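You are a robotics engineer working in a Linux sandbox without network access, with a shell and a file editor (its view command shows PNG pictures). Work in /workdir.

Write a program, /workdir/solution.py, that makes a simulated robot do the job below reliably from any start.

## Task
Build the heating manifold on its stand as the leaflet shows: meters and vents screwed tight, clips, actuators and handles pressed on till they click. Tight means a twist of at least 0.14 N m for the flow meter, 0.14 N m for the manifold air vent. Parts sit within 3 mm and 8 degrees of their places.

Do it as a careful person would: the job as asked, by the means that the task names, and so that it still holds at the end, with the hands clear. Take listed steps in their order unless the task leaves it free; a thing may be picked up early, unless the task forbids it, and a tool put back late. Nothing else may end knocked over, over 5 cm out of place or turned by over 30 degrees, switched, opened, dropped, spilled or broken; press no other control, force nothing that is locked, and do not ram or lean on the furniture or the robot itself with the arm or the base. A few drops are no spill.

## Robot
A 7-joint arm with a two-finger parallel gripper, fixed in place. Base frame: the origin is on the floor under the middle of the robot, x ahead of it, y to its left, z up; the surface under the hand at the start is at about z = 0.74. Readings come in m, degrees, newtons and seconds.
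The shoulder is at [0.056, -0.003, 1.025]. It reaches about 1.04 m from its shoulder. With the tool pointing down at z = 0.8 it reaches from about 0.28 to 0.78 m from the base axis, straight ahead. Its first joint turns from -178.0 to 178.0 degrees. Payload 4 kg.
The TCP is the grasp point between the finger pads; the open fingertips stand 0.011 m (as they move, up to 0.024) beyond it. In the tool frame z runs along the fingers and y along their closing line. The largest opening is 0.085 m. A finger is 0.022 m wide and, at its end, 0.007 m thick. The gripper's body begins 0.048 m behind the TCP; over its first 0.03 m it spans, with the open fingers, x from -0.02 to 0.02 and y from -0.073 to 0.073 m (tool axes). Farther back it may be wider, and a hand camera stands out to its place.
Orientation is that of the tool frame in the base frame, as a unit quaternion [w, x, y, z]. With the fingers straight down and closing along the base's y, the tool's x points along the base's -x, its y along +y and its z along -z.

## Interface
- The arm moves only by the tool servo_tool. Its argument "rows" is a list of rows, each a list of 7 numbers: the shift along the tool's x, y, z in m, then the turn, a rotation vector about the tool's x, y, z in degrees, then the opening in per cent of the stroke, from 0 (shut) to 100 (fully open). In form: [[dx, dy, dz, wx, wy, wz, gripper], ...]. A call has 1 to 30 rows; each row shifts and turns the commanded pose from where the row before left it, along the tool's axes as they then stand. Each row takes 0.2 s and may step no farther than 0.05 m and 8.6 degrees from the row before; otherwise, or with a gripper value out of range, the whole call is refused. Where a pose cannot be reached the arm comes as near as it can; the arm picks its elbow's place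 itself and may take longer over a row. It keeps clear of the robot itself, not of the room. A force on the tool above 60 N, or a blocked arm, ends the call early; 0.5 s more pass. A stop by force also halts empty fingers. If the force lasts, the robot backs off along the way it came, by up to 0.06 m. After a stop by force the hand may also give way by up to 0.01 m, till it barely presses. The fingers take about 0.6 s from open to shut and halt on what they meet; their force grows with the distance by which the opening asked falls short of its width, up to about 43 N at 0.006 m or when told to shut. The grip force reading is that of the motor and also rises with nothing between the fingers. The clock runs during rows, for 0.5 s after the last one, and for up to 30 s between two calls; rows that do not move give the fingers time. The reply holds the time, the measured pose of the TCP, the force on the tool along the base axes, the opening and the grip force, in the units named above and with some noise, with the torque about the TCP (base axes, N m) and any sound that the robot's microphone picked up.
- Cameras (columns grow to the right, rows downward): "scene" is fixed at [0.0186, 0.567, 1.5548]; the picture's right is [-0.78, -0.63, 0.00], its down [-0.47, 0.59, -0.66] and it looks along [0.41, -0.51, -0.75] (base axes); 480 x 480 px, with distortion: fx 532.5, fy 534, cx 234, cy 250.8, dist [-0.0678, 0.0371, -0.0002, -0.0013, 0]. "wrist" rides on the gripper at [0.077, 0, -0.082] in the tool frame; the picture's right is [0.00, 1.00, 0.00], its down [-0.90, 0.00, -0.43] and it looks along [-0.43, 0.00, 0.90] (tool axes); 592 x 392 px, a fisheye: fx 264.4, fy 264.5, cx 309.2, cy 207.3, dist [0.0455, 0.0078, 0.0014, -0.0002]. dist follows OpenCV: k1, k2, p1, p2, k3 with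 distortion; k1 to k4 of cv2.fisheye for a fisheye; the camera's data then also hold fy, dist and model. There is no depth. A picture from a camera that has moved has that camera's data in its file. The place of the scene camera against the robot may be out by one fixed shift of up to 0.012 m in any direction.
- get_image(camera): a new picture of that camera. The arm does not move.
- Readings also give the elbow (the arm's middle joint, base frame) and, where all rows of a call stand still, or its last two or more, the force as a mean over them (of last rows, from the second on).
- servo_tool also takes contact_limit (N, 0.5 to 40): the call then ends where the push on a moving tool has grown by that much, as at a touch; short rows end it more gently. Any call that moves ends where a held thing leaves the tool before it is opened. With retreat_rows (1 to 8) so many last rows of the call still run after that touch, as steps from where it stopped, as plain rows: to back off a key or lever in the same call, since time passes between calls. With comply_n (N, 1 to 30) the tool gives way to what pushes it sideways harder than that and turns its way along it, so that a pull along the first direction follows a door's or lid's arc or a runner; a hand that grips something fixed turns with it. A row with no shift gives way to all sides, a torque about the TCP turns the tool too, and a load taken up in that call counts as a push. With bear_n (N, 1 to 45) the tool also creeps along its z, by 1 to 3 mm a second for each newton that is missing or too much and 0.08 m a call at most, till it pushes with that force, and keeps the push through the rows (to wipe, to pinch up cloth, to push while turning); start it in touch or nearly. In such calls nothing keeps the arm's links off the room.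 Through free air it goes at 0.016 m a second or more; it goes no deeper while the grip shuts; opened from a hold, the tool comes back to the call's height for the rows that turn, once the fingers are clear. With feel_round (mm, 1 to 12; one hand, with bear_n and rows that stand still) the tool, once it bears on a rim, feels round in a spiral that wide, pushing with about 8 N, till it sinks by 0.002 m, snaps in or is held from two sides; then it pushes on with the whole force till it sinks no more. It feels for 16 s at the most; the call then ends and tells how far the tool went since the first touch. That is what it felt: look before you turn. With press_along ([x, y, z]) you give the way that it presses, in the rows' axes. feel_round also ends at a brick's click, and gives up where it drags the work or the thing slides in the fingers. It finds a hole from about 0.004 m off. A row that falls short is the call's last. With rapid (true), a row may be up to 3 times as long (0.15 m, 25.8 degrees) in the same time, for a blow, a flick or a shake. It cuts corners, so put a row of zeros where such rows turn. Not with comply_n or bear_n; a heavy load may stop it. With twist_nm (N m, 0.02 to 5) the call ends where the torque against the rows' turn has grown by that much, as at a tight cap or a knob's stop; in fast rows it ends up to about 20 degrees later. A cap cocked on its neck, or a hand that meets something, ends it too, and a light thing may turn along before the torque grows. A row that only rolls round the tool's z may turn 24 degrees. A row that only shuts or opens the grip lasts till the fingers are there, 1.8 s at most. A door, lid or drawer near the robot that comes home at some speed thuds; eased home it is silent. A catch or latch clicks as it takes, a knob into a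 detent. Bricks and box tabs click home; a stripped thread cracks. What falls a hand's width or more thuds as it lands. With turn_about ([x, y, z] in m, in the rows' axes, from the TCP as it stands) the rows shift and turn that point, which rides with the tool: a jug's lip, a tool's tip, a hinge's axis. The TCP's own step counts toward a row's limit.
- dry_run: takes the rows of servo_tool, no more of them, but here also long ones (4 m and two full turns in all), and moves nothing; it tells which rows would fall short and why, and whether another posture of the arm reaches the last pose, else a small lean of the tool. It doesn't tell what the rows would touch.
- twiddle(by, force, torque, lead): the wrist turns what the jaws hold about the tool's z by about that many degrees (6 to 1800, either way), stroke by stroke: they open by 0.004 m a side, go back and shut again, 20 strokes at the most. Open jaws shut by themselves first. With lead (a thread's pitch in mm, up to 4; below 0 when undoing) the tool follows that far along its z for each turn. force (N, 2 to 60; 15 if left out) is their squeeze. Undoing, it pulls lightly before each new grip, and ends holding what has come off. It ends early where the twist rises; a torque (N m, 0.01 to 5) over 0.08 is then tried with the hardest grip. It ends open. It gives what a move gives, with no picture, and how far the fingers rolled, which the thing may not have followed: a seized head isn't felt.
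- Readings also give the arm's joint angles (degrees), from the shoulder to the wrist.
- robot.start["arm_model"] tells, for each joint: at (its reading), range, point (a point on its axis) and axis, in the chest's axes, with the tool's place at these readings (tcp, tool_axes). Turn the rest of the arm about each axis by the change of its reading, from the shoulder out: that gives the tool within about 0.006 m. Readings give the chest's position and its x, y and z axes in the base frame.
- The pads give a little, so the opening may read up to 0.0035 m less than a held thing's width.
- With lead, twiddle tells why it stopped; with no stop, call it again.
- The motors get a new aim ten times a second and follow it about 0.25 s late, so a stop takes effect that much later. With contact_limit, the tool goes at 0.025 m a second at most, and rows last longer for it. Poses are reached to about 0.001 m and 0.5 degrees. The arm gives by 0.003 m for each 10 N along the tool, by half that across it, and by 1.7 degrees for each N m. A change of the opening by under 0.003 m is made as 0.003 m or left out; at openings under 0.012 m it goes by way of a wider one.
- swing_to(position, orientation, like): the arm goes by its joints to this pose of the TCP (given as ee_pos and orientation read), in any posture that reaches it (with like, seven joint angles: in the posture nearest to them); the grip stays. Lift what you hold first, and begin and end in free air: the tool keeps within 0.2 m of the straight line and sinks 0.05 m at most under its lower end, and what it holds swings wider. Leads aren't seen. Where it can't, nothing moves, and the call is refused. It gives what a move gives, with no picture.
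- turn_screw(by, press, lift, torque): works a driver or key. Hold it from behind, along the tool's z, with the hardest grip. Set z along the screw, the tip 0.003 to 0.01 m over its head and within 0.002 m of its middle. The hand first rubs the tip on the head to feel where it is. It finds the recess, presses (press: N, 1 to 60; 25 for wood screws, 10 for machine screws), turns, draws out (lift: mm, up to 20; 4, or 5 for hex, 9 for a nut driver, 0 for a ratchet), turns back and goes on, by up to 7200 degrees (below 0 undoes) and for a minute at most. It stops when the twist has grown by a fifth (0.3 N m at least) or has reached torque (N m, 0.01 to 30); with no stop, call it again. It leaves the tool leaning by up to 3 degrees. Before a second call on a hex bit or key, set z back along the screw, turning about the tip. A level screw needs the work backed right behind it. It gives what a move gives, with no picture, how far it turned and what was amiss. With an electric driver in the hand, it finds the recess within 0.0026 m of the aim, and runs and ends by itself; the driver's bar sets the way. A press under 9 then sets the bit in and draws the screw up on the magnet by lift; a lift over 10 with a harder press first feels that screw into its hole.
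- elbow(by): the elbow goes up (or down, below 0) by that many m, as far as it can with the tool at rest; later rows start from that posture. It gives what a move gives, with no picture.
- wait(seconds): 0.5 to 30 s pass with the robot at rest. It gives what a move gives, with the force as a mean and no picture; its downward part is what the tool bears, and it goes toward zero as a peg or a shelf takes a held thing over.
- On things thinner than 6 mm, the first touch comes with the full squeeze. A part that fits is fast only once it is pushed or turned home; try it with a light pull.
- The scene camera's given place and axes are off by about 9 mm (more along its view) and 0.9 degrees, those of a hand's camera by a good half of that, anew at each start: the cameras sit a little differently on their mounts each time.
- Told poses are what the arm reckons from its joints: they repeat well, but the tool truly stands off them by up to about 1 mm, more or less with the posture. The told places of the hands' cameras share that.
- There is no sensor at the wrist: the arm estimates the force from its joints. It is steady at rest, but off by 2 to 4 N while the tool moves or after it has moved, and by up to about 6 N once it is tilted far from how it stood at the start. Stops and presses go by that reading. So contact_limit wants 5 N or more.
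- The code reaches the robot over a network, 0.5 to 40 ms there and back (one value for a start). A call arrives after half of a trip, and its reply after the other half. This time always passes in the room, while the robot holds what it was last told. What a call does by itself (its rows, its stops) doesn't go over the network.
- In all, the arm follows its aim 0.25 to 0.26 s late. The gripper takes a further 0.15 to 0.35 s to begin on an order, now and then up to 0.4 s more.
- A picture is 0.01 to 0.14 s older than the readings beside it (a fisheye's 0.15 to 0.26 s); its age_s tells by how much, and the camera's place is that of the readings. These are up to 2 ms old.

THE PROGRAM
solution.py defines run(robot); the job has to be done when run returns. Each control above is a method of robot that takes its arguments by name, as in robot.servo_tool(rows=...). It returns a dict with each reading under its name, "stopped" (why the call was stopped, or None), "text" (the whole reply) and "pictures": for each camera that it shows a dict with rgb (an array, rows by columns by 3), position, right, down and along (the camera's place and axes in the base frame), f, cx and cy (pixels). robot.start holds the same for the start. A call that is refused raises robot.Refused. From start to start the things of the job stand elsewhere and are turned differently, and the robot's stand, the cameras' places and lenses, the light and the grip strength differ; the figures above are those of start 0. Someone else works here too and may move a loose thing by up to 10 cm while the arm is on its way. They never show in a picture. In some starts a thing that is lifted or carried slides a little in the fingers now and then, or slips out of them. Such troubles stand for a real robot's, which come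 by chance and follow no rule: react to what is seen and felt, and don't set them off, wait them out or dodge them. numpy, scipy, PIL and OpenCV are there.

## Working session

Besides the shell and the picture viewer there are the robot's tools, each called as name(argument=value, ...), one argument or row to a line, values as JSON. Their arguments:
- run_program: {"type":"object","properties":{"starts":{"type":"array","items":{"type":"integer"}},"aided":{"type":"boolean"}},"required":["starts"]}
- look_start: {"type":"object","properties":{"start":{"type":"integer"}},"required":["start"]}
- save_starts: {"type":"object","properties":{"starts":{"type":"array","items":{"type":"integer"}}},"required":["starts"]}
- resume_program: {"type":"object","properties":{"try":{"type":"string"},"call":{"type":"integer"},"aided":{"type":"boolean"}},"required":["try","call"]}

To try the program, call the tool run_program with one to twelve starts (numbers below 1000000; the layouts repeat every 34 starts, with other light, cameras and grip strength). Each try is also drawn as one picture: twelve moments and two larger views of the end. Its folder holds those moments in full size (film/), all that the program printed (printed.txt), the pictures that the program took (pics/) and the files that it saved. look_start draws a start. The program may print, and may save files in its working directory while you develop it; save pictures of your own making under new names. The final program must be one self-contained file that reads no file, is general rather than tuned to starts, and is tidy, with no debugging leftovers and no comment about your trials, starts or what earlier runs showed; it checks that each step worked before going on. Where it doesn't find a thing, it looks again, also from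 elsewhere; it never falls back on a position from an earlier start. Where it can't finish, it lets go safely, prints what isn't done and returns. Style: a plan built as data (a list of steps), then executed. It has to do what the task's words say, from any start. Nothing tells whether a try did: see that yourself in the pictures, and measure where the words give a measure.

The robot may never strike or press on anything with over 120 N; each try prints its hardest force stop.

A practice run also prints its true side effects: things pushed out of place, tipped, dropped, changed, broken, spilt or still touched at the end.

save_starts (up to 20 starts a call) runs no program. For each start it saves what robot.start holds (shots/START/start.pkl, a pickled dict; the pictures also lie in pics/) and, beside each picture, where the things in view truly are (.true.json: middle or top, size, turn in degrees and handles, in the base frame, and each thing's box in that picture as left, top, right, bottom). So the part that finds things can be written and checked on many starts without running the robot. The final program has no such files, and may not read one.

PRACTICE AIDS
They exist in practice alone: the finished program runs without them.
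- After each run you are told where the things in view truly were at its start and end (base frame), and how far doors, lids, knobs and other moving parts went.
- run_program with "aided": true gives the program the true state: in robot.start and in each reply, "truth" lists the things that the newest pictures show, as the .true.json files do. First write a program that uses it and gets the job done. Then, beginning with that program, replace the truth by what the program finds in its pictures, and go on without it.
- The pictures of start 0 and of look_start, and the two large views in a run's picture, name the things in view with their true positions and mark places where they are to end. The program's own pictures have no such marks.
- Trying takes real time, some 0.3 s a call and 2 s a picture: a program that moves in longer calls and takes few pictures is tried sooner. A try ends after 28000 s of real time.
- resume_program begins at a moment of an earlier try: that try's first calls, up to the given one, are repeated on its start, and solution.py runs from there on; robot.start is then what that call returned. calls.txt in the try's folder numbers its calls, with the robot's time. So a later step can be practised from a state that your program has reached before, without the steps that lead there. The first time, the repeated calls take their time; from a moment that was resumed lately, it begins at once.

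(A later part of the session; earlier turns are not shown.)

```bash
cd /workdir && cat src/e_plan.py src/f_find.py
```

```text
# ---------------------------------------------------------------- choosing grasps and places

MOST_LEAN = 58
PLAY = 6 * MM
ATTITUDES = np.array([turn(Z, way) @ turn(Y, lean) @ turn(Z, roll - way) @ DOWN for lean in (0, 18, 36)
                      for way in range(0, 360, 45 if lean else 360) for roll in range(0, 360, 30)])


@dataclass
class Grasp:
    """The tool's pose in the part's frame, the part's width there, and how the hand gets to it where the part lies."""
    G: np.ndarray
    width: float
    cost: float
    opening: float = 0.0
    joints: np.ndarray = None


@dataclass
class Move:
    """A grasp, and the pose to which the part is taken with it."""
    grasp: Grasp
    T: np.ndarray
    joints: np.ndarray
    cost: float


@functools.lru_cache(None)
def grasp_table(kind):
    """All grasps that the part's own shape allows: tool poses, widths, costs and a number shared by those much alike."""
    rows = []
    for rank, (axis, point, width) in enumerate(kind.grips):
        side = X if axis is Z else np.cross(axis, -Z)
        fingers, links = finger_shapes(round(width + 3))
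        skin, tip = kind.shape.skin(4), fingertip(width * MM) / MM
        for pitch, roll in itertools.product(range(0, 360, 5), (0, 180)):
            attitude = at(*point) @ pose(axes=np.c_[side, axis, np.cross(side, axis)]) @ turn(Y, pitch) @ turn(Z, roll)
            for depth, offset in itertools.product((3, 5, 8, 12), (0, -3, 3, -6, 6)):
                G = attitude @ at(offset, 0, depth - tip)
                inside = apply(inverse(G), skin)
                if inside[:, 2].min() > -0.04 and fingers.outside(inside).min() > 0 and links.outside(inside).min() > 0:
                    cost = 0.15 * rank + 3 / min(depth, 11 - abs(offset)) + 0.03 * abs(offset) - 0.01 * depth
                    rows.append((G, width * MM, cost, hash((pitch, roll, width, pitch == 0 and point[2] - depth)) % 10 ** 12))
    G, width, cost, attitude = (np.array(column) for column in zip(*rows))
    n = max(kind.spins // 2, 1)
    return ((spins_of(kind, np.eye(4))[:n, None] @ G).reshape(-1, 4, 4), np.tile(width, n), np.tile(cost, n),
            (attitude * n + np.arange(n)[:, None]).ravel().astype(int))


def lean_of(axes):
    """The angle between the tool's z and straight down, for an array of poses."""
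    return np.degrees(np.arccos(-axes[..., 2, 2].clip(-1, 1)))


def grasps(thing, terrain, rest=np.eye(4), lean=MOST_LEAN, most=16):
    """The best ways to pick a thing up that let the hand lean by lean at most once the thing is turned to a rest."""
    G, width, cost, attitude = grasp_table(thing.kind)
    k = np.nonzero(-G[:, :3, 2] @ rest[2, :3] > np.cos(np.radians(lean + 1)))[0]
    floor = apply(rest, thing.kind.shape.corners)[:, 2].min() + 1.3 * MM
    for w in set(width):
        k = k[(width[k] != w) | (lowest_of_hand(rest @ G[k], w) > floor)]
    tools, after = thing.T @ G[k], rest @ G[k]
    cost = cost[k] + (lean_of(tools) / 80) ** 2 + (lean_of(after) / 80) ** 2 + 2 * np.abs(tools[:, 2, 1]) + 2 * np.abs(after[:, 2, 1])
    order = np.argsort(cost)
    order = order[(lean_of(tools[order]) < MOST_LEAN) & (np.abs(tools[order, 2, 1]) < 0.55)]
    found = {}
    for batch in np.array_split(order, len(order) // 800 + 1):
        for w, play in itertools.product(set(width[k[batch]]), (PLAY, PLAY * 0.6)):
            some = np.array([i for i in batch[width[k[batch]] == w] if attitude[k[i]] not in found], int)
            strain, joints = terrain.strain(tools[some], w, w + 2 * play)
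            for j in np.argsort(strain + cost[some])[:np.isfinite(strain).sum()]:
                i = some[j]
                found.setdefault(attitude[k[i]], Grasp(G[k[i]], w, cost[i] + strain[j] + (play < PLAY), w + 2 * play, joints[j]))
        if len(found) >= 2 * most:
            break
    return sorted(found.values(), key=lambda grasp: grasp.cost)[:most]


def moves(picks, goals, costs, terrain):
    """The ways to take the part to one of the goal poses with one of the grasps, the best first."""
    found = []
    for grasp in picks:
        tools = goals @ grasp.G
        k = np.nonzero((lean_of(tools) < MOST_LEAN) & (np.abs(tools[:, 2, 1]) < 0.55))[0]
        strain, joints = terrain.strain(tools[k], grasp.width, grasp.width + PLAY * 1.4)
        total = grasp.cost + strain + costs[k] + np.abs(joints - grasp.joints).sum(1) / 600
        found += [Move(grasp, goals[k[i]], joints[i], total[i]) for i in np.nonzero(np.isfinite(total))[0]]
    return sorted(found, key=lambda move: move.cost)


def spins_of(kind, T):
    return np.array([T @ turn(Z, 360 * k / kind.spins) for k in range(kind.spins)])


def levelled(kind, T):
    """The same pose of a round part, but named so that its x is level; a ring's z points up."""
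    if kind is RING and T[2, 2] < -0.5:
        T = T @ pose(kind.shape.centre) @ UPSIDE_DOWN @ pose(-kind.shape.centre)
    return T @ turn(Z, -heading((T[2, 1], T[2, 0]))) if kind.spins > 2 and abs(T[2, 2]) < 0.8 else T


def free_spots(stand, terrain):
    """Bare places on the bench, beside the stand and in easy reach, and how unhandy each is."""
    grid = np.array(list(itertools.product(np.arange(-0.48, 0.49, 0.04), np.arange(-0.16, 0.17, 0.04), [0])))
    spots = apply(stand, grid[np.abs(grid[:, 0]) > 0.22])
    reach = np.linalg.norm((spots - SHOULDER)[:, :2], axis=1)
    cost = (np.abs(reach - 0.52) / 0.14) ** 2 + (terrain.under(spots, 60) > BENCH + MM)
    good = (terrain.under(spots, 44) < BENCH + MM) & (reach < 0.7)
    return spots[good], cost[good]


def move_to_seat(thing, seat, terrain):
    picks = grasps(thing, terrain, lean=0, most=40) if thing.kind.stands else grasps(thing, terrain)
    goals = spins_of(thing.kind, seat)
    return next(iter(moves(picks, goals, np.zeros(len(goals)), terrain)), None)


def move_to_bench(thing, picks, rest, stand, terrain, will_do=lambda thing: True):
    """The best move with one of the grasps to a free spot, in a rest, from which the thing will do."""
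    spots, costs = free_spots(stand, terrain)
    costs = costs + 2 * np.linalg.norm(spots - thing.centre, axis=1)
    yaws, tried = range(0, 360, 30), []
    for batch in np.array_split(np.argsort(costs), len(spots) // 12 + 1) if picks else ():
        goals = np.array([thing.kind.resting(rest, spot, yaw) for spot in spots[batch] for yaw in yaws]).reshape(-1, 4, 4)
        for move in moves(picks, goals, np.repeat(costs[batch], len(yaws)), terrain):
            if terrain.gap(move.T[None], thing.kind.shape.skin(10), 14)[0] < -2 * MM:
                continue
            if not any(np.abs(move.T[:3, :3] - T[:3, :3]).max() < 0.1 and np.abs(move.T - T)[:3, 3].max() < 0.07 for T in tried):
                if will_do(Thing(thing.kind, move.T)):
                    return move
                tried.append(move.T)
                if len(tried) > 30:
                    return None
    return None


def move_aside(thing, stand, later, picks=None, terrain=None):
    """A move to a spot that is free in a later terrain, with given grasps or with those that the present one allows."""
    moves_by_rest = (move_to_bench(thing, picks or grasps(thing, terrain, rest), rest, stand, later) for rest in thing.kind.rests)
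    return next(filter(None, moves_by_rest), None)


def move_toward_seat(thing, seat, stand, terrain):
    """A move that leaves the thing where one move fewer takes it to its seat: stood upright, or laid more handily."""
    def move(what, rest, will_do):
        return move_to_bench(what, grasps(what, terrain, rest), rest, stand, terrain, will_do)

    first, second = thing.kind.rests[:2]
    if thing.kind.stands and not move(thing, first, bool):
        return move(thing, second, lambda there: move(there, first, bool))
    return move(thing, first, lambda there: move_to_seat(there, seat, terrain))


def pushes(thing, way, terrain, whole):
    """The cost, the tool's first pose and the joint angles of the best pushes of a thing along a way with the shut fingertips."""
    points, ahead = apply(thing.T, thing.kind.shape.skin(4)), unit(way)
    to, aside = points - thing.centre, np.cross(ahead, Z)
    tips = ATTITUDES @ shift(z=-fingertip(0))
    tips[:, 2, 3] += points[:, 2].min() + 3 * MM - lowest_of_hand(tips, 0)
    for gap, off in itertools.product((0.013, 0.019, 0.026, 0.034), (0, -0.008, 0.008)):
        rear = thing.centre + aside * off + ahead * (to @ ahead)[np.abs(to @ aside - off) < 0.011].min()
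        tools = shift(*(rear - ahead * gap)[:2]) @ tips
        cost, joints = whole.strain(tools, 0, 0)
        k = np.nonzero(np.isfinite(cost))[0]
        for share in (0.35, 0.7, 1):
            cost[k] += terrain.strain(pose((way + ahead * 5 * MM) * share) @ tools[k], 0, 0)[0] / 3
        cost += lean_of(tools) / 30 + np.abs(tools[:, :3, 0] @ ahead) + 50 * gap + 150 * abs(off)
        yield cost.min(), tools[cost.argmin()], joints[cost.argmin()]


def way_to_push(thing, stand, terrain, whole):
    """How to push a thing to where it can be picked up: the tool's first pose, its joint angles, and the way."""
    points = apply(thing.T, thing.kind.shape.skin(4))
    core = points - unit((points - thing.centre) * (1, 1, 0)) * 2.5 * MM
    front = min(-0.22, apply(inverse(stand), thing.centre)[1] - MM)
    for length in (0.02, 0.04, 0.07, 0.1) if thing.on_bench else ():
        found = []
        for direction in range(0, 360, 30):
            way = apply(turn(Z, direction), stand[:3, 0] * length)
            path = np.array([pose(way * share) for share in np.linspace(0.1, 1, 10)])
            there = Thing(thing.kind, path[-1] @ thing.T)
            x, y, _ = apply(inverse(stand), there.centre)
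            if abs(x) < 0.58 and front < y < 0.36 and terrain.gap(path, core, 0).min() > -2.5 * MM:
                picks = grasps(there, terrain, there.T, most=4)
                if len(picks) == 4:
                    cost, tool, joints = min(pushes(thing, way, terrain, whole), key=lambda push: push[0])
                    found += [(cost + picks[-1].cost, tool, joints, way)] if np.isfinite(cost) else []
        if found:
            return min(found, key=lambda push: push[0])[1:]
    return None


# ---------------------------------------------------------------- finding things by their colours

GONE, SURE, PLAIN = 0.2, 0.42, 0.7


def tones(rgb, bare):
    """Chroma and log lightness of each pixel against the bench around it; a mask tells where the bench may be bare."""
    small = cv2.resize(rgb, None, fx=0.25, fy=0.25, interpolation=cv2.INTER_AREA)
    light = np.log(small.mean(-1) + 6)
    bare = bare[2::4, 2::4]
    plain = bare if bare.sum() > 200 else small.mean(-1) > 25
    grey = np.median(small[plain], 0)
    for limit in (0.06, 0.03):
        tint = np.linalg.norm(chroma(small * grey.mean() / grey), axis=-1)
        plain = plain & (tint <= max(limit, np.percentile(tint[plain], 20)))
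        grey = np.median(small[plain], 0)
    v, u = (np.indices(light.shape) - np.reshape(light.shape, (2, 1, 1)) / 2) / len(light)
    terms, level = np.stack([u * 0 + 1, u, v, u * u, u * v, v * v], -1), np.log(grey.mean() + 6)
    for spread in (0.25, 0.2, 0.15):
        A = (terms * (plain * np.exp(-0.5 * ((light - level) / spread) ** 2))[..., None]).reshape(-1, 6).T
        level = terms @ np.linalg.solve(A @ terms.reshape(-1, 6) + np.diag([1e-6] + [5] * 5), A @ light.ravel())
    for spread in (0.12, 0.1):
        weight = bare * (tint < 0.03) * np.exp(-0.5 * ((light - level) / spread) ** 2)
        total, mass = (cv2.GaussianBlur(a, (0, 0), 7) for a in (weight * (light - level), weight))
        level = level + total / (mass + 0.1)
    level = cv2.resize(np.float32(level), rgb.shape[1::-1])
    rgb = cv2.GaussianBlur(rgb, (0, 0), 0.6)
    balanced, glare = rgb * (grey.mean() / grey), 0.25 * ramp(rgb.mean(-1), 205, 250)
    balanced += ramp(rgb, 232, 250) * (balanced.max(-1, keepdims=True) - balanced)
    return chroma(balanced * (110 / np.exp(level))[..., None]), np.log(balanced.mean(-1) + 6) - level + glare


def likenesses(colour, light):
    """Each pixel's number in a palette, and the log likelihood of each entry of the palette for each material.

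    Vague is as good as the best material, the floor nearly as good as the best dull one."""
    steps = np.array([0.003, 0.003, 0.05])
    cells = np.round(np.dstack([colour, light]) / steps).reshape(-1, 3)
    _, first, numbers = np.unique(cells @ (1e6, 1e3, 1), return_index=True, return_inverse=True)
    palette, found = cells[first] * steps, []
    for a, b, lightness, *spread in MATERIAL_LOOKS[:VAGUE]:
        along, off = unit((a, b)) if abs(a) > 0.1 else unit((1, 0.5)), palette - (a, b, lightness)
        d2 = ((np.c_[off[:, :2] @ along, off[:, :2] @ (-along[1], along[0]), off[:, 2]] / spread) ** 2).sum(1)
        found.append(np.log((1 + d2 / 5) ** -4 / np.prod(spread) + 8))
    found[0] = np.logaddexp(found[0], found[MATERIAL_INDEX["shade"]] - 1)
    found += [np.max(found, 0), np.max(found[:MATERIAL_INDEX["brass"]], 0) - 1]
    return numbers.astype(np.min_scalar_type(len(palette))), np.float32(found)


def grain(colour, light):
    """How plainly an edge runs through each pixel, as a complex number whose angle is twice that of the edge."""
    layers = np.float32(np.dstack([light, colour * 3]))
    slope = (cv2.Sobel(layers, -1, 0, 1) - 1j * cv2.Sobel(layers, -1, 1, 0)) / 8
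    doubled = (slope ** 2).sum(-1) / ((np.abs(slope) ** 2).sum(-1) + 0.06 ** 2)
    doubled = np.dstack([doubled.real, doubled.imag])
    return np.int8(60 * (cv2.GaussianBlur(doubled, (0, 0), 0.6) + cv2.GaussianBlur(doubled, (0, 0), 2.5))).reshape(-1, 2)


class Study:
    """A view, with the likeness of each pixel to each material and with what the known things account for."""

    def __init__(self, view, bodies, stand=None):
        rows, columns = view.rgb.shape[:2]
        pixels = np.stack(np.meshgrid(np.arange(0.5, columns, 2), np.arange(0.5, rows, 2)), -1).reshape(-1, 2)
        self.view, self.rays, self.usable = view, np.float32(view.rays(pixels)), view.shows(pixels)
        self.layers, self.reach = {}, None
        self.bench = np.float32(BENCH - view.eye[2]) / self.rays[:, 2].clip(None, -0.2)
        self.on_bench = self.rays[:, 2] < -0.2
        if stand is not None:
            self.on_bench &= BENCH_TOP.outside(apply(inverse(stand), view.eye + self.rays * self.bench[:, None])) < 0
        looks = tones(np.float32(view.rgb), self.picture(self.usable & (self.render(bodies)[1] == 0)))
        (self.entry, self.likeness), self.grain = likenesses(*looks), grain(*looks)

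    def picture(self, values):
        """A picture of full size from one value per ray."""
        return values.reshape(len(self.view.rgb) // 2, -1).repeat(2, 0).repeat(2, 1)

    def render(self, bodies):
        """The depth and the material that the bodies, the hand and the bench give to each ray."""
        depth, material = self.bench.copy(), np.where(self.on_bench, 0, FLOOR)
        for shape, T in hiding(bodies)(self.view):
            if (shape, T.tobytes()) not in self.layers:
                d, m, _, which = first_hits(self.view, self.rays, [(shape, T)])
                k = np.nonzero(which == 0)[0]
                self.layers[shape, T.tobytes()] = np.int32(k), np.float32(d[k]), np.uint8(m[k])
            k, d, m = self.layers[shape, T.tobytes()]
            nearer = d < depth[k]
            depth[k[nearer]], material[k[nearer]] = d[nearer], m[nearer]
        return depth, material

    def expecting(self, bodies):
        """This study, with the bodies as the known things."""
        depth, material = self.render(bodies)
        reach = (depth + 6 * MM) ** 2 * self.usable
        if not np.array_equal(reach, self.reach):
            self.reach, self.known = reach, np.zeros(len(self.entry), np.float32)
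            for m in np.unique(material):
                there = cv2.dilate(self.picture(np.uint8(material == m)), np.ones((3, 3))).ravel()
                np.maximum(self.known, self.likeness[m].take(self.entry) * there, out=self.known)
        return self

    def locate(self, points):
        """The pixel of each point, exactly and by its number, and whether nothing known hides the point."""
        (rows, columns, _), pixels, to = self.view.rgb.shape, self.view.project(points), points - np.float32(self.view.eye)
        x, y = (np.int32(pixels[..., k] + 0.5).clip(0, size - 1) for k, size in enumerate((columns, rows)))
        return pixels, y * columns + x, np.einsum("...k,...k", to, to) < self.reach.take(y // 2 * (columns // 2) + x // 2)

    def like(self, material, numbers):
        return self.likeness.take(np.int32(material) * self.likeness.shape[1] + self.entry.take(numbers))

    def grain_at(self, numbers):
        return (self.grain.take(numbers, 0) / np.float32(60)).view(np.complex64)[..., 0]

    def gain(self, points, material):
        """How much better than the known things a material at each point accounts for its pixel, and if it shows."""
        _, numbers, shown = self.locate(points)
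        return (self.like(material, numbers) - self.known.take(numbers)).clip(-3, 3) * shown, shown

    def edges_along(self, points, directions):
        pixels, numbers, shown = self.locate(points)
        way = (self.view.project(points + directions * MM) - pixels) @ [1, 1j]
        return (self.grain_at(numbers) * way.conj() ** 2).real / (np.abs(way) ** 2 + 0.02) * shown

    def clarity(self, points):
        """How well points are seen from here: 1 at an easy distance and angle, falling to 0."""
        to = self.view.eye - points
        distance = np.linalg.norm(to, axis=-1)
        return np.minimum(0.35 / distance, 1) ** 2 * ramp(to[..., 2] / distance, 0.25, 0.6) * self.locate(points)[2]


def evidence(shape, poses, studies):
    """For each pose, the gain summed over all that shows of the shape, and the share of the shape that shows."""
    points, normals, material = shape.facets
    R = np.float32(poses[:, :3, :3])
    placed = points @ R.swapaxes(1, 2) + np.float32(poses[:, None, :3, 3])
    total, seen = np.zeros(len(poses)), np.zeros(len(poses))
    for study in studies:
        toward = np.float32(unit(study.view.eye - placed.mean(1)))
        facing = np.maximum(np.einsum("nk,nkj->nj", toward, R) @ normals.T, 0)
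        gain, shown = study.gain(placed, material)
        total, seen = total + (gain * facing).sum(1), seen + (shown * facing).sum(1)
    return total, seen


def edge_evidence(shape, poses, studies):
    """For each pose, how well the pictures' edges run along those of the shape."""
    points, directions, sides, sharp = shape.ridges
    R, origins, total = np.float32(poses[:, :3, :3]), np.float32(poses[:, :3, 3]), 0
    for study in studies:
        toward = np.einsum("nk,nkj->nj", np.float32(study.view.eye) - origins, R) - np.float32(shape.centre)
        one, other = toward @ sides[:, 0].T > 0, toward @ sides[:, 1].T > 0
        drawn = (one != other) + np.float32(0.4) * (one & other & sharp)
        n, k = np.nonzero(drawn)
        turned = [np.einsum("nij,nj->ni", R[n], a[k]) for a in (points, directions)]
        total = total + np.bincount(n, study.edges_along(turned[0] + origins[n], turned[1]) * drawn[n, k], len(R)) / drawn.sum(1).mean()
    return total


def clearest(studies, shape, centre, most):
    probes = centre + np.array([(0, 0, 1), (1, 0, 0.5), (-1, 0, 0.5), (0, 1, 0.5), (0, -1, 0.5)]) * min(shape.radius, 0.1) * [0.6, 0.6, 0.3]
    clarity = np.array([study.clarity(probes).mean() for study in studies])
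    return [studies[i] for i in np.argsort(-clarity)[:most] if clarity[i] > 0.2 * clarity.max()]


def likely_places(kind, studies, grid):
    """Points of a grid on the bench at which the kind's colours show and are not accounted for, the likeliest first."""
    shape = kind.shape
    points = np.float32(grid + Z * apply(kind.resting(kind.rests[0], (0, 0, 0)), shape.facets[0])[:, 2].mean())
    materials, total, mass = [MATERIAL_INDEX[name] for name in kind.colours], 0, 0.3
    for study in studies:
        clarity, numbers = study.clarity(points)[..., None], study.locate(points)[1][..., None]
        own = study.like(materials, numbers)
        plain = ramp(own - study.like(VAGUE, numbers), -1.5, -0.5) * ramp(own - study.known.take(numbers), 0.3, 2)
        total, mass = total + clarity * plain * (0.1 + np.abs(study.grain_at(numbers))), mass + clarity
    cell = np.linalg.norm(grid[0, 1] - grid[0, 0])
    heat = np.atleast_3d(cv2.GaussianBlur(np.float32(total / mass), (0, 0), shape.radius / 2.5 / cell)).prod(-1) ** (1 / len(materials))
    while heat.max() > 0.004:
        place = grid[np.unravel_index(heat.argmax(), heat.shape)]
        yield place
        heat[np.linalg.norm(grid - place, axis=-1) < min(shape.radius * 1.2, 0.07)] = 0


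def dropped(shape, poses, ground):
    """The poses, let down or lifted till the shape rests on the ground."""
    points = shape.skin(max(6, round(shape.radius / 8 / MM))) @ poses[:, :3, :3].swapaxes(1, 2) + poses[:, None, :3, 3]
    poses = poses.copy()
    poses[:, 2, 3] -= (points[..., 2] - ground.under(points)).min(1)
    return poses


def search(kind, place, studies, ground):
    """The pose near a place that best fits the colours and edges in the pictures."""
    rng, shape = np.random.default_rng(0), kind.shape
    extent = np.maximum(np.ptp(shape.corners, axis=0) / 2, max(0.015, shape.radius / 4))

    def shaken(poses, count, way, yaw, tilt):
        poses = poses.repeat(count, 0)
        keep = (np.arange(len(poses)) % count > 0)[:, None]
        R = Rotation.from_rotvec(keep * rng.normal(0, (tilt, tilt, yaw), (len(poses), 3)), degrees=True).as_matrix()
        centres = np.einsum("nij,nj->ni", poses[:, :3, :3], shape.centre + keep * rng.normal(0, way * extent, (len(poses), 3)))
        centres += poses[:, :3, 3]
        poses[:, :3, :3] = R @ poses[:, :3, :3]
        poses[:, :3, 3] = centres - poses[:, :3, :3] @ shape.centre
        return dropped(shape, poses, ground)

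    starts = np.array([kind.resting(rest, place, yaw) for rest in kind.rests for yaw in range(0, 360, 15)])
    count = 2000 // len(starts)
    poses = shaken(starts, count, 0.45, 5, 0)
    for keep, scale in ((24, 1), (16, 0.7), (10, 0.5), (6, 0.3), (3, 0.15), (1, 0)):
        score = (evidence(shape, poses, studies)[0] + 3 * edge_evidence(shape, poses, studies)).reshape(-1, count)
        best = np.argsort(-score.max(1))[:keep]
        poses, count = poses[best * count + score[best].argmax(1)], 400 // keep
        if scale:
            poses = shaken(poses, count, 0.22 * scale, 8 * scale, 4 * scale * bool(kind.grips))
    return poses[0]


def hiding(bodies):
    """What may hide a thing in a view: the given bodies and the hand."""
    return lambda view: [*bodies, *((shape, view.tool) for shape in hand_in_view(round(view.width / MM)))]


def respun(kind, T, like):
    """The same pose of a round part, but named so that it is not spun against another."""
    return T @ turn(Z, heading(T[:3, :3].T @ like[:3, 0])) if kind.spins > 2 else T


def judged(kind, T, studies):
    """A thing in that pose, with how well colours and edges bear it out (about 1 if they do) and how much of it shows."""
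    (colours,), (seen,) = evidence(kind.shape, T[None], studies)
    colours, edges = colours / (seen + 0.25), np.max(edge_evidence(kind.shape, T[None], studies), initial=0) / (seen + 0.25)
    if "black" in kind.colours:             # black in the light looks like a shadow, but for its sharp edges
        colours, edges = colours + 1.5, min(edges, 0.85) ** 3
    if kind in (METER, VENT) and T[2, 2] > 0.98:            # upright, they turn their sides from the light
        colours += 0.7
    return Thing(kind, T, float(max(colours, 0) * edges / kind.plain), float(seen))


def at_rest(kind, T):
    """The nearest pose in which a thing rests on the bare bench, and how far off that is (about 1: as far as a fit errs)."""
    T = levelled(kind, T)
    rest = min(kind.rests, key=lambda rest: angle(T[2, :3], rest[2, :3]))
    lift = apply(T, kind.shape.corners)[:, 2].min() - BENCH
    level = kind.resting(rest, np.r_[apply(T, kind.shape.centre)[:2], BENCH], heading(T[:3, :3] @ rest[0, :3]))
    return level, max(lift / (2.5 * MM), angle(T[2, :3], rest[2, :3]) / (3 if kind is METER else 5))


def refined(kind, T, studies, bodies):
    """The thing near a pose, fitted to the edges in the clearest of the studies."""
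    near = clearest(studies, kind.shape, apply(T, kind.shape.centre), 5)
    views, others, level, off, support = [study.view for study in near], hiding(bodies), T, 0, 0
    if kind.grips and len(near) > 1:
        free, support = fit(kind.shape, T, views, (3, 3, 1.5, 2, 2, 5), others)
        T = respun(kind, free, T)
        level, off = at_rest(kind, T) if kind in SMALL_PARTS else (T, np.inf)
    if near and off < 3:
        offsets = [0 * X] + [way * 4 * MM for way in (X, -X, Y, -Y) if kind is CLIP or len(near) == 1 and kind in SMALL_PARTS]
        fits = [fit(kind.shape, pose(offset) @ level, views, (3, 3, 0, 0, 0, 5), others, (6, 3) if level is T else (5, 3))
                for offset in offsets]
        best = max(fits, key=lambda result: result[1] + 0.03 * (result is fits[0]))
        if off < 1 or best[1] > 0.9 * support:
            T = respun(kind, best[0], level)
    return judged(kind, T, near)


def either_way(kind, T, studies, bodies):
    """As refined; but a bar looks much the same end for end and in the other colour, so it is tried in these ways, too."""
    thing = refined(kind, T, studies, bodies)
    near = clearest(studies, kind.shape, thing.centre, 5)
    if kind not in BARS.values() or len(near) < 2:
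        return thing
    if kind is not max(BARS.values(), key=lambda bar: evidence(bar.shape, thing.T[None], near)[0][0]):
        return Thing(kind, T, 0, thing.seen)
    return max(thing, refined(kind, thing.T @ turn(Z, 180), studies, bodies), key=lambda bar: fit(
        BAR_ENDS, bar.T, [study.view for study in near], (0.5,) * 6, hiding([*bodies, bar.body]), (3,))[1])


def find(kind, count, studies, grid, ground, bodies, sockets=()):
    """What may be things of a kind that the known bodies do not account for, the surest first; also those in sockets."""
    studies = [study.expecting(bodies) for study in studies]
    found = [refined(kind, T, studies, bodies) for T in sockets]
    for tried, place in enumerate(itertools.islice(likely_places(kind, studies, grid), count + 10)):
        good = [thing for thing in found if thing.sure > SURE]
        if len(good) >= count and tried > count + 1:
            break
        near = clearest(studies, kind.shape, place, 3)
        if near and not any(kind.shape.outside(apply(inverse(thing.T), place + Z * 0.01)) < 0.012 for thing in good):
            new = either_way(kind, search(kind, place, near, ground), studies, bodies)
            if not any(new.sure <= thing.sure and overlap(new, thing) for thing in found):
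                found = [thing for thing in found if not overlap(new, thing)] + [new]
    return sorted(found, key=lambda thing: -thing.sure)


def overlap(one, other):
    inside = other.kind.shape.outside(apply(inverse(other.T) @ one.T, one.kind.shape.facets[0])) < 2 * MM
    return inside.mean() > 0.2 or np.linalg.norm(one.centre - other.centre) < 0.012
```

```bash
cd /workdir && cat src/g_scene.py
```

```text
# ---------------------------------------------------------------- keeping track of the bench

SIGHT = unit((-0.2, 0, 1))
UNSURVEYED = Shape([box("vague", (0, 1200), 1000, (0, 130))]), shift(z=BENCH)


def grid_on(T, x, y):
    return apply(T, np.stack(np.meshgrid(np.arange(*x, 0.004), np.arange(*y, 0.004), [0], indexing="ij"), -1)[:, :, 0])


def viewpoints(place, distance, terrain, joints, earlier, rolls):
    """Tool poses and joint angles for a clear look at a place, unlike the earlier views (also in roll), the best first."""
    tools = pose(place) @ ATTITUDES @ pose(-SIGHT * distance - CAMERA[:3, 3])
    q, cost = postures(tools)
    cost = cost + np.abs(q - joints).sum(-1) / 250
    q, cost = q[np.arange(len(q)), cost.argmin(1)], cost.min(1)
    back = -tools[:, :3, :3] @ SIGHT
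    line = place + Z * 0.01 + back[:, None] * np.linspace(0.04, distance, 40)[:, None]
    cost += 6 * (1 - back[:, 2]) + sum(2 * (line[..., 2] < terrain.under(line, margin)).any(1) for margin in (2, 14))
    for view in earlier:
        to = view.eye - place
        cost += 4 * np.exp((back @ unit(to) - 1) / 0.1) * (np.linalg.norm(to) < distance * 1.4)
        cost += rolls * np.exp((tools[:, :3, 0] @ view.tool[:3, 0] - 1) / 0.4)
    k = np.argsort(cost)[:np.isfinite(cost).sum()]
    fingers, body = hand_points(0, 0)
    if len(k):
        k = k[(terrain.gap(tools[k], np.vstack([fingers[::12], body[::5]]), 24) > 0.025) & terrain.arm_clear(q[k])]
    return zip(tools[k[:3]], q[k[:3]])


class Scene:
    """What lies where, as far as the hand's camera has shown."""

    def __init__(self, arm):
        self.arm, self.mount, self.stand = arm, CAMERA, None
        self.things, self.unknown, self.terrains = [], [UNSURVEYED], {}
        self.mishaps = []                   # tool poses at which something went wrong
        self.misses, self.phantoms = [], []
        self.enough = {}                    # how sure a find must be, for kinds that have been hard to find

    def all(self, kind):
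        return [thing for thing in self.things if thing.kind is kind]

    def missing(self):
        return [kind for kind in (*BARS.values(), *FITTINGS, *SMALL_PARTS) if len(self.all(kind)) < kind.count]

    def bodies(self, *without):
        return [thing.body for thing in self.things if thing not in without]

    def terrain(self, *without):
        bodies = self.bodies(*without) + self.unknown
        key = tuple((shape, T.tobytes()) for shape, T in bodies)
        if key not in self.terrains:
            self.terrains = {**dict(list(self.terrains.items())[-2:]), key: Terrain(bodies, self.mishaps)}
        return self.terrains[key]

    def forget(self, thing):
        self.things = [other for other in self.things if other is not thing]

    def missed(self, thing):
        """The fingers have closed on nothing. The second time at one place, what shows there is taken for a phantom."""
        if any(overlap(thing, other) for other in self.misses):
            self.forget(thing)
            self.phantoms.append(thing)
        self.misses.append(Thing(thing.kind, thing.T))

    def view(self):
        self.arm.read(self.arm.robot.wait(seconds=0.5))
        picture = self.arm.robot.get_image(camera="wrist")["pictures"]["wrist"]
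        return View(picture, self.arm.tool[:3, 3], self.arm.width, self.mount)

    def study(self, view):
        return Study(view, self.bodies(), self.stand and self.stand.T)

    def look_at(self, place, distance, earlier=(), rolls=0):
        """Take the empty hand to where it sees a place well. Returns a list of one view, or of none."""
        if self.arm.opening:
            self.arm.jaws(0)
        terrain = self.terrain()
        for farther in (1, 1.25, 1.55):
            for tool, joints in viewpoints(place, distance * farther, terrain, self.arm.joints, earlier, rolls):
                with contextlib.suppress(Setback):
                    self.arm.travel(terrain, tool, joints)
                    return [self.view()]
        return []

    def look_round(self, place, distance, count, earlier=(), rolls=0):
        views = []
        for _ in range(count):
            views += self.look_at(place, distance, [*earlier, *views], rolls)
        return views

    def find_stand(self):
        """Sweep the bench for the stand. Returns the views taken."""
        views, grid = [], grid_on(shift(z=BENCH), (0.1, 0.76), (-0.66, 0.66))
        for reach, azimuths in ((0.46, (0, -24, -48, 24, 48)), (0.58, (72, 36, 0, -36, -72)), (0.4, (-84, -12, 12, 84))):
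            for azimuth in azimuths:
                views += self.look_at(apply(turn(Z, azimuth), (reach, 0, BENCH)) + SHOULDER * X, 0.37)
            studies = [Study(view, []) for view in views]
            found = find(STAND, 3, studies, grid, Terrain([]), [])
            log('STAND', [round(f.sure, 2) for f in found])  # DBG
            for thing in [thing for thing in found if thing.sure > GONE and np.linalg.norm((thing.centre - SHOULDER)[:2]) < 0.75][:2]:
                if close := self.prove_stand(thing, studies):
                    return views + close
        raise Setback("the stand is not found")

    def prove_stand(self, found, studies):
        """Learn from close views of the stand how the camera sits on the hand. Returns them, or none if it is not the stand."""
        T = found.T if found.T[:3, 1] @ (found.centre - SHOULDER) > 0 else found.T @ turn(Z, 180)
        self.stand = Thing(STAND, T, loose=False)
        self.things = [self.stand, Thing(LEAFLET_ROOM, T @ at(10, 180), loose=False)]
        near = [study.view for study in clearest(studies, STAND.shape, self.stand.centre, 3)]
        self.mount, _ = calibrate([self.stand], near, self.mount)
        close = self.look_round(self.stand.centre, 0.25, 6, rolls=3)
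        self.mount, support = calibrate([self.stand], near + close, self.mount)
        log('CALIB', round(support, 2), np.round((self.mount - CAMERA)[:3, 3] / MM, 1), np.round(self.stand.T[:3, 3] / MM, 1), round(heading(self.stand.T[:3, 0]), 2))  # DBG
        if support < 0.3:
            self.mount, self.stand, self.things, close = CAMERA, None, [], []
        for study in studies:
            study.view.set_mount(self.mount)
        return close

    def bench_grid(self):
        return grid_on(self.stand.T, (-0.62, 0.62), (-0.28, 0.34))

    def sweep(self):
        """Views of the whole bench."""
        views = []
        for y, xs in ((-0.17, (-0.44, -0.22, 0, 0.22, 0.44)), (0.12, (0.44, 0.22, 0, -0.22, -0.44))):
            for x in xs:
                views += self.look_at(apply(self.stand.T, (x, y, 0)), 0.31)
        return views

    def survey(self):
        """Find the stand, the leaflet and all that lies about."""
        studies, (room,) = [self.study(view) for view in self.find_stand() + self.sweep()], self.all(LEAFLET_ROOM)
        found = find(LEAFLET, 1, studies, self.bench_grid(), Terrain([]), self.bodies(room))
        log('LEAF', [(round(f.sure, 2), np.round((inverse(self.stand.T) @ f.T)[:2, 3] / MM)) for f in found])  # DBG
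        if found and found[0].sure > SURE:
            room.T = found[0].T
        self.take_stock(studies, self.bench_grid(), 3)

    def find_missing(self, studies, grid):
        """Add the things that are found. Returns what calls for a closer look."""
        doubts = []
        for kind in self.missing():
            count = kind.count - len(self.all(kind))
            beneath = [thing.body for thing in self.things if kind.grips and (
                thing.kind in (STAND, *FITTINGS) or not thing.loose and grid[0, 0, 2] > BENCH + 0.03)]
            sockets = [thing.T @ place for thing in self.things for place in SOCKETS.get((kind, thing.kind), ())]
            found = find(kind, count, studies, grid, Terrain(beneath), self.bodies(), sockets)
            taken = self.phantoms + [thing for thing in self.things if thing.kind is kind or thing.kind.grips and thing.loose]
            found = [thing for thing in found if not any(overlap(thing, other) for other in taken)]
            good = [thing for thing in found[:count] if thing.sure > self.enough.get(kind, SURE)]
            self.things += good
            doubts += [thing for thing in good if thing.sure < PLAIN and kind.grips]
            doubts += [thing for thing in found[len(good):count + 1] if thing.sure > (0.08 if len(good) < count else SURE)]
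            log('  FIND', kind.name, count, [(round(f.sure, 2), *np.int32(np.round(f.centre / MM)).tolist()) for f in found[:count + 1]])  # DBG
        return doubts

    def take_stock(self, studies, grid, rounds):
        """Find what is missing, with closer looks at what is in doubt."""
        for left in range(rounds, 0, -1):
            doubts = self.find_missing(studies, grid)
            self.unknown = []
            if not doubts or left == 1:
                return
            for thing in sorted(doubts, key=lambda thing: heading(thing.centre - SHOULDER)):
                distance = 0.17 + thing.kind.shape.radius
                studies = studies + [self.study(view) for view in self.look_at(thing.centre, distance, [s.view for s in studies])]
            for thing in doubts:
                self.forget(thing)

    def rejudged(self, thing, studies):
        bodies = self.bodies(thing)
        return either_way(thing.kind, thing.T, [study.expecting(bodies) for study in studies], bodies)

    def recheck(self, studies, place, wanted=None):
        """Refit the loose things round a place, and forget those that are gone. Returns whether all are still there."""
        count = len(self.things)
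        near = [thing for thing in self.things if thing.loose and np.linalg.norm(thing.centre - place) < 0.13 + thing.kind.shape.radius]
        for thing in sorted(near, key=lambda thing: -thing.kind.shape.radius):
            now = self.rejudged(thing, studies)
            keep('recheck', thing.kind.name, now.T, now.sure, now.seen, thing is wanted, self.mount)  # DBG
            log('  recheck', thing.kind.name, '*' * (thing is wanted), round(now.sure, 2), round(now.seen, 2), np.round((now.centre - thing.centre) / MM, 1))  # DBG
            if now.sure < 0.75 * self.enough.get(thing.kind, SURE) if thing is wanted else now.sure < GONE and now.seen > 0.7 * len(studies):
                self.forget(thing)
            elif thing is wanted or now.sure > PLAIN and now.seen > 1.4:
                thing.T = now.T
        return len(self.things) == count

    def examine(self, place, wanted=None, size=0.03):
        """Look at a place from two sides, and bring the knowledge of it up to date."""
        studies = [self.study(view) for view in self.look_round(place, 0.16 + size, 2)]
        complete = self.recheck(studies, place, wanted)
        grid = grid_on(shift(*place[:2], BENCH), (-0.2, 0.2), (-0.2, 0.2))
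        self.take_stock(studies, grid, 1 if complete and wanted else 3)

    def search_bench(self):
        """Look over the whole bench anew for what is missing or has been moved."""
        studies = [self.study(view) for view in self.sweep()]
        for thing in [thing for thing in self.things if thing.loose]:
            if self.rejudged(thing, studies).sure < SURE:
                self.forget(thing)
        self.take_stock(studies, self.bench_grid(), 3)

    def search_manifold(self, kind, seats):
        """Look for a part that may have fallen onto one of its seats, onto the stand's board or onto a bar."""
        views, count = [], len(self.all(kind))
        for x in (-0.08, 0.08):
            views += self.look_round(apply(self.stand.T, (x, 0, 0.05)), 0.24, 3, views)
        studies = [self.study(view) for view in views]
        seated = max((self.rejudged(seat, studies) for seat in seats if seat.kind is kind), key=lambda thing: thing.sure, default=None)
        log('  seated?', kind.name, seated and round(seated.sure, 2))  # DBG
        if seated and seated.sure > SURE and not any(overlap(seated, thing) for thing in self.phantoms + self.all(kind)):
            self.things.append(seated)
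        bars = [thing for thing in self.things if thing.kind in BARS.values() and not thing.loose]
        for grid in [grid_on(self.stand.T, (-0.3, 0.3), (-0.28, 0.25))] + [
                grid_on(bar.T @ at(z=20), (-0.18, 0.17), (-0.04, 0.04)) for bar in bars]:
            if len(self.all(kind)) == count:
                self.take_stock(studies, grid, 3)

    def search_for(self, kind, place, seats):
        """Look for a part that has fallen at a place, in ever wider rounds."""
        count = len(self.all(kind))
        searches = [lambda: self.examine(place, size=0.1), lambda: self.search_manifold(kind, seats), self.search_bench]
        for i in (1, 0, 2) if np.linalg.norm((place - self.stand.centre)[:2]) < 0.2 else (0, 2, 1):
            if len(self.all(kind)) == count:
                searches[i]()
        log('  searched', kind.name, [np.round(apply(inverse(self.stand.T), t.centre) / MM).tolist() + [round(angle(t.T[:3, 2], Z))] for t in self.all(kind)[count:]])  # DBG

    def measure_manifold(self):
        """Fit the stand, the bars and the camera's place on the hand together, on close views from all round."""
        parts, views = [thing for thing in self.things if not thing.loose and thing.kind in (STAND, *BARS.values())], []
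        for x in (-0.09, 0.09):
            views += self.look_round(apply(self.stand.T, (x, 0, 0.11)), 0.18, 3, views, rolls=3)
        before = [thing.T for thing in parts]  # DBG
        self.mount, support = calibrate(parts, views, self.mount)
        log('CALIB', round(support, 2), np.round((self.mount - CAMERA)[:3, 3] / MM, 1), [(np.round((inverse(b) @ t.T)[:3, 3] / MM, 1), round(heading((inverse(b) @ t.T)[:3, 0]), 2)) for b, t in zip(before, parts)])  # DBG

    def refitted(self, base, view, load):
        """The pose of what a load is about to be set on, as it shows from the hand's present posture."""
        bodies = self.bodies(base) + [(load.thing.kind.shape, view.tool @ load.H)]
        T, support = fit(*base.body, [view], (0.5, 0.5, 0, 0, 0, 0.1), hiding(bodies), (5, 3))
        log('  refit', base.kind.name, round(support, 2), np.round((T - base.T)[:3, 3] / MM, 1), round(heading((inverse(base.T) @ T)[:3, 0]), 2))  # DBG
        return T if support > 0.25 else base.T
```

```bash
cd /workdir && cat src/h_hand.py
```

```text
# ---------------------------------------------------------------- picking up and setting down

HOVER = 0.05
TIGHT = 0.2                             # N m
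GENTLY, SLACK = 3 * MM, 8               # how far under its width a small part is gripped; the least force of a grip (N)


class Stuck(Setback):
    """A part stays where it is under a light pull."""


class Load:
    """What the fingers hold, with its pose H in the tool frame. Where its edges showed as it was gripped tells how it slides."""

    def __init__(self, thing, width, H, view, bodies):
        self.thing, self.width, shape = thing, width, thing.kind.shape
        others = [*bodies, *((fingers, view.tool) for fingers in finger_shapes(round(view.width / MM)))]
        if lean_of(view.tool) < 15:
            H = self.as_seen(H, view, lambda _: others)
        points, pixels, normals, change, _ = outline(shape, view.tool @ H, view, others, 1.5)
        offsets, scores = edge_profiles(view, pixels, normals, 0 * change, 2.5)
        plain = scores[:, 0] > 0.15
        self.points, self.normals = apply(inverse(view.tool @ H), points[plain]), normals[plain]
        self.H, self.bias, self.down = H, normals[plain] * offsets[plain, :1], -view.tool[2, :3]

    def as_seen(self, H, view, others):
        """H, or where the picture plainly shows the thing to stand along the pads."""
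        def tried(offset, play):
            T = view.tool @ at(offset) @ H
            return fit(self.thing.kind.shape, T, [view], (play, 0.35, 0, 0, 0, 0), others, (5, 3), view.tool[:3, :3])

        T, support = max((tried(offset, 0.35) for offset in (0, -3, 3, -6, 6)), key=lambda result: result[1])
        log('  grip', self.thing.kind.name, round(tried(0, 0)[1], 2), round(support, 2), round((inverse(view.tool) @ T - H)[0, 3] / MM, 1)) if support > tried(0, 0)[1] + 0.1 else 0  # DBG
        return shift((inverse(view.tool) @ T - H)[0, 3]) @ H if support > tried(0, 0)[1] + 0.2 else H

    def traced(self, view, H, play):
        """The pose near H in which the edges show again, and the share of them that do. play: how unsure H is."""
        pads, gone = Z * fingertip(self.width) * 0.7, np.zeros(3)
        stiffness = len(self.points) / 40 / (play * np.array([MM, MM, np.radians(2)])) ** 2
        for reach in (5, 3):
            points = apply(view.tool @ H, self.points)
            pixels = view.project(points)
            gain = np.stack([((view.project(points + e * 1e-4) - pixels) * self.normals).sum(1) / 1e-4 for e in view.tool[:3, :3].T], 1)
            J = np.c_[gain[:, 0], gain[:, 2], np.cross(apply(H, self.points) - pads, gain)[:, 1]]
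            profiles = edge_profiles(view, pixels + self.bias, self.normals, np.zeros((len(points), 3)), reach)
            x, support = agree(J, *profiles, stiffness, -gone, reach / 2)
            H, gone = nudged(H, np.array([x[0], 0, x[1], 0, x[2], 0]), pads), gone + x
        return H, float(support.mean())

    def follow(self, view):
        """Bring the pose up to date, if the picture plainly shows that the load has slid down or turned."""
        if len(self.points) < 20:
            return
        pads, down = Z * fingertip(self.width) * 0.7, -view.tool[2, :3]
        slides = [unit(way * (1, 0, 1)) * MM * length for way in (down, self.down) for length in (0, 2.5, 5, 7.5, 10)]
        before, best = self.H, self.traced(view, self.H, 0.1)[1] + 0.05
        still = best - 0.05  # DBG
        for slide, swing in itertools.product(np.unique(np.round(slides, 4), axis=0), (0, -8, 8, -16, 16)):
            H, support = self.traced(view, nudged(before, np.r_[slide, Y * np.radians(swing)], pads), 0.7)
            support -= 0.006 * (np.linalg.norm(slide) / MM + abs(swing))
            if support > best:
                self.H, best = H, support
        self.down = down
        kind = self.thing.kind  # DBG
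        log('  inhand', kind.name, len(self.points), round(still, 2), *([] if self.H is before else ['SLID', round(best, 2), np.round((apply(self.H @ inverse(before), pads) - pads) / MM, 1), np.round(Rotation.from_matrix((self.H @ inverse(before))[:3, :3]).as_rotvec(degrees=True)[1], 1)]))  # DBG
        keep('inhand', kind.name, before, self.H, self.width)  # DBG


class Hand:
    def __init__(self, arm, scene):
        self.arm, self.scene, self.load = arm, scene, None

    def reach_round(self, thing, grasp):
        """Bring the open fingers round a thing, after a last look at it."""
        arm, scene = self.arm, self.scene
        arm.travel(scene.terrain(), shift(z=HOVER) @ thing.T @ grasp.G, grasp.joints)
        arm.jaws(grasp.opening)
        now = scene.rejudged(thing, [scene.study(scene.view())])
        moved = np.linalg.norm(apply(now.T, grasp.G[:3, 3]) - apply(thing.T, grasp.G[:3, 3]))
        log('  hover', thing.kind.name, round(now.sure, 2), round(now.seen, 2), np.round((now.centre - thing.centre) / MM, 1), round(angle(now.T[:3, 0], thing.T[:3, 0]), 1))  # DBG
        if now.sure < GONE / 2 and now.seen > 0.3 and thing.on_bench or now.sure > GONE and moved > 6 * MM:
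            raise Setback(f"the {thing.kind.name} is not where it was")
        if now.sure > GONE:
            thing.T = now.T
        goal = thing.T @ grasp.G
        arm.settle(shift(z=0.03) @ goal)
        if arm.lower(0.03) and arm.tool[2, 3] > goal[2, 3] + 3 * MM:
            raise Setback("the fingers meet something")
        arm.hold()

    def grip(self, opening):
        """Close the fingers to an opening, and all the way if they are slack there."""
        self.arm.jaws(opening)
        self.arm.hold(2)
        if opening and self.arm.squeeze < SLACK:
            self.grip(0)

    def pick(self, thing, grasp):
        arm = self.arm
        self.reach_round(thing, grasp)
        x, _, z = (inverse(arm.tool) @ thing.T @ grasp.G)[:3, 3]
        self.grip(grasp.width - GENTLY if thing.kind in SMALL_PARTS and thing.on_bench else 0)
        if not -5 * MM < arm.width - grasp.width < 3 * MM:
            if arm.width < 3 * MM:
                self.scene.missed(thing)
            arm.jaws(grasp.opening)
            raise Setback(f"the fingers did not close well on the {thing.kind.name}")
        self.load = Load(thing, grasp.width, shift(x, 0, z) @ inverse(grasp.G), self.scene.view(), self.scene.bodies(thing))
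        keep('grip', thing.kind.name, self.load.H, self.scene.mount)  # DBG
        arm.load = apply(self.load.H, thing.kind.shape.skin(10))
        self.scene.forget(thing)
        if arm.move(shift(z=0.015) @ arm.aim, 0.005, contact_limit=20) and not self.slipped():
            self.let_go(thing.T)
            raise Stuck(f"the {thing.kind.name} is stuck")
        self.check_load()
        arm.rise(0.04)
        self.check_load()

    def slipped(self):
        if self.arm.opening and self.arm.squeeze < SLACK:
            self.grip(self.arm.opening)
        return self.arm.width < self.load.width - 7 * MM

    def check_load(self):
        if self.slipped():
            raise Setback(f"the {self.load.thing.kind.name} has slipped out")

    def look_at_load(self):
        """See how the load sits between the fingers now. Returns the view."""
        view = self.scene.view()
        self.check_load()
        self.load.follow(view)
        self.arm.load = apply(self.load.H, self.load.thing.kind.shape.skin(10))
        return view

    def carry(self, T, joints, height):
        """Take the load to a height over a pose. Returns a view from there."""
        self.arm.travel(self.scene.terrain(), shift(z=height + 0.01) @ T @ inverse(self.load.H), joints)
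        return self.look_at_load()

    def lower_to(self, T, height, beyond):
        """Lower the load from a height over a pose till it bears, or that far beyond. Returns how far over the pose it stays."""
        goal = T @ inverse(self.load.H)
        width = self.load.width
        if np.isinf(self.scene.terrain().strain((shift(z=3 * MM) @ goal)[None], width, width + PLAY)[0][0]):
            raise Setback("the hand has no room there, as it now holds the part")
        self.arm.settle(shift(z=height) @ goal)
        touched = self.arm.lower(height + beyond)
        self.arm.hold(3)
        self.check_load()
        log('  set', self.load.thing.kind.name, touched, np.round((self.arm.tool - goal)[:3, 3] / MM, 1), self.arm.force, self.arm.heard)  # DBG
        return self.arm.tool[2, 3] - goal[2, 3]

    def let_go(self, T):
        """Leave the load in a pose, and lift the hand off it."""
        thing = self.load.thing
        self.arm.jaws(self.load.width + PLAY * 1.4)
        self.arm.hold(2)
        thing.T, self.load, self.arm.load = T, None, NO_LOAD
        self.scene.things.append(thing)
        self.arm.rise(0.06, 0.012)

    def put_down(self, T, joints):
        self.carry(T, joints, 0.025)
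        if self.lower_to(T, 0.02, 0.012) > 8 * MM:
            raise Setback("something is in the way on the bench")
        self.let_go(T)

    def shift_thing(self, thing, move):
        self.pick(thing, move.grasp)
        self.put_down(move.T, move.joints)

    def push(self, thing, tool, joints, way):
        """Slide a thing along with the shut fingertips."""
        arm = self.arm
        arm.jaws(0)
        self.scene.mishaps.append(tool)
        arm.travel(self.scene.terrain(), shift(z=HOVER) @ tool, joints)
        arm.settle(shift(z=0.025) @ tool)
        if not arm.lower(0.025) or arm.tool[2, 3] < tool[2, 3] + 2 * MM:
            arm.move(pose(way + unit(way) * 5 * MM + Z * MM) @ arm.aim, 0.004, contact_limit=12)
            thing.T = pose((arm.tool - tool)[:3, 3] * (1, 1, 0) - unit(way) * 5 * MM) @ thing.T
            arm.move(pose(-unit(way) * 3 * MM) @ arm.aim)
        arm.rise(0.06, 0.01)

    def feel_in(self):
        """Let the load feel round for its hole. Returns how far it sank."""
        arm, before = self.arm, self.arm.tool[2, 3]
        arm.hold(10, bear_n=8, feel_round=3, press_along=(-arm.tool[2, :3]).tolist())
        arm.aim = arm.tool
        arm.hold(2)
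        return before - arm.tool[2, 3]

    def press(self, thing):
        """Press a part down with the shut fingertips, harder and harder, till it clicks."""
        arm, rolls = self.arm, (90, 270) if thing.kind in HANDLES.values() else (0, 90, 180, 270)
        top = apply(thing.T, Z * (1 - thing.kind.shape.cast(Z, -Z[None])[0][0])) + Z * fingertip(0)
        tools = np.array([pose(top) @ turn(Z, heading(thing.T[:3, 0]) + roll) @ DOWN for roll in rolls])
        cost, joints = self.scene.terrain(thing).strain(shift(z=3 * MM) @ tools, 0, 0)
        k = (cost + np.abs(joints - arm.joints).sum(1) / 400).argmin()
        if np.isinf(cost[k]):
            raise Setback(f"no room to press the {thing.kind.name}")
        arm.jaws(0)
        arm.travel(self.scene.terrain(), shift(z=0.025) @ tools[k], joints[k])
        arm.settle(shift(z=0.015) @ tools[k])
        arm.lower(0.018, 6)
        for force in range(15, 46, 6):
            if "snap" not in arm.heard:
                arm.hold(8, bear_n=force)
        log('  press', thing.kind.name, np.round((arm.tool - tools[k])[:3, 3] / MM, 1), arm.force, arm.heard)  # DBG
        arm.rise(0.06)
        if "snap" not in arm.heard:
            raise Setback(f"the {thing.kind.name} does not click")

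    def screw(self, thing):
        """Turn a part in from above till the twist tells that it is tight."""
        arm, terrain = self.arm, self.scene.terrain(thing)
        ways = grasps(thing, terrain, lean=0)
        tight = [np.isinf(terrain.strain(np.array([thing.T @ at(z=-5) @ way.G @ turn(Z, roll) for roll in (-45, -20, 20, 45)]),
                                         way.width, way.width + 0.01)[0]).sum() for way in ways]
        if not ways:
            raise Setback(f"no room to turn the {thing.kind.name}")
        self.reach_round(thing, ways[np.argmin(tight)])
        z = arm.tool[2, 3]  # DBG
        for _ in range(4):
            stopped = arm.order(arm.robot.twiddle, by=1080, force=15, torque=TIGHT, lead=1.5)["stopped"]
            if stopped:
                break
        log('  screw', thing.kind.name, min(tight), stopped, round((arm.tool[2, 3] - z) / MM, 1), arm.heard)  # DBG
        arm.aim, arm.opening = arm.tool, arm.width
        arm.rise(0.06, 0.012)
        if "torque asked" not in (stopped or ""):
            raise Setback(f"the {thing.kind.name} does not get tight")

    def lay_down(self):
        """Leave the load on a free spot of the bench, in whichever rest the present grip allows."""
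        scene, load = self.scene, self.load
        self.look_at_load()
        held = [Grasp(inverse(load.H), load.width, 0, joints=self.arm.joints)]
        moves_by_drop = (move_aside(load.thing, at(z=drop) @ scene.stand.T, scene.terrain(), held) for drop in (0, 3, 7, 15))
        move = next(filter(None, moves_by_drop), None)
        if move is None:
            raise Setback(f"no place to lay the {load.thing.kind.name} down")
        self.put_down(move.T, move.joints)

    def back_off(self):
        self.arm.aim = self.arm.tool
        if self.arm.tool[2, 3] < self.scene.terrain().under(self.arm.tool[:3, 3], 44) + 0.07:
            self.arm.rise(0.05, 0.01)

    def stand_clear(self):
        self.scene.look_at(self.scene.stand.centre, 0.4)

    def recover(self, seats):
        """After a setback: rise clear, lay down what the fingers still hold, or look for it, also on the seats."""
        arm, scene = self.arm, self.scene
        for _ in range(3):
            if not (self.load and self.slipped()):
                scene.mishaps += [arm.bound_for, arm.tool]
            self.back_off()
            if self.load and not self.slipped():
                with contextlib.suppress(Setback):
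                    self.lay_down()
            if not self.load:
                return
            if self.slipped():
                break
        else:
            arm.lower(arm.tool[2, 3] - BENCH)
            if not self.slipped():
                return self.let_go(arm.tool @ self.load.H)
            self.back_off()
        kind, self.load, arm.load = self.load.thing.kind, None, NO_LOAD
        scene.search_for(kind, np.r_[arm.tool[:2, 3], BENCH], seats)
```

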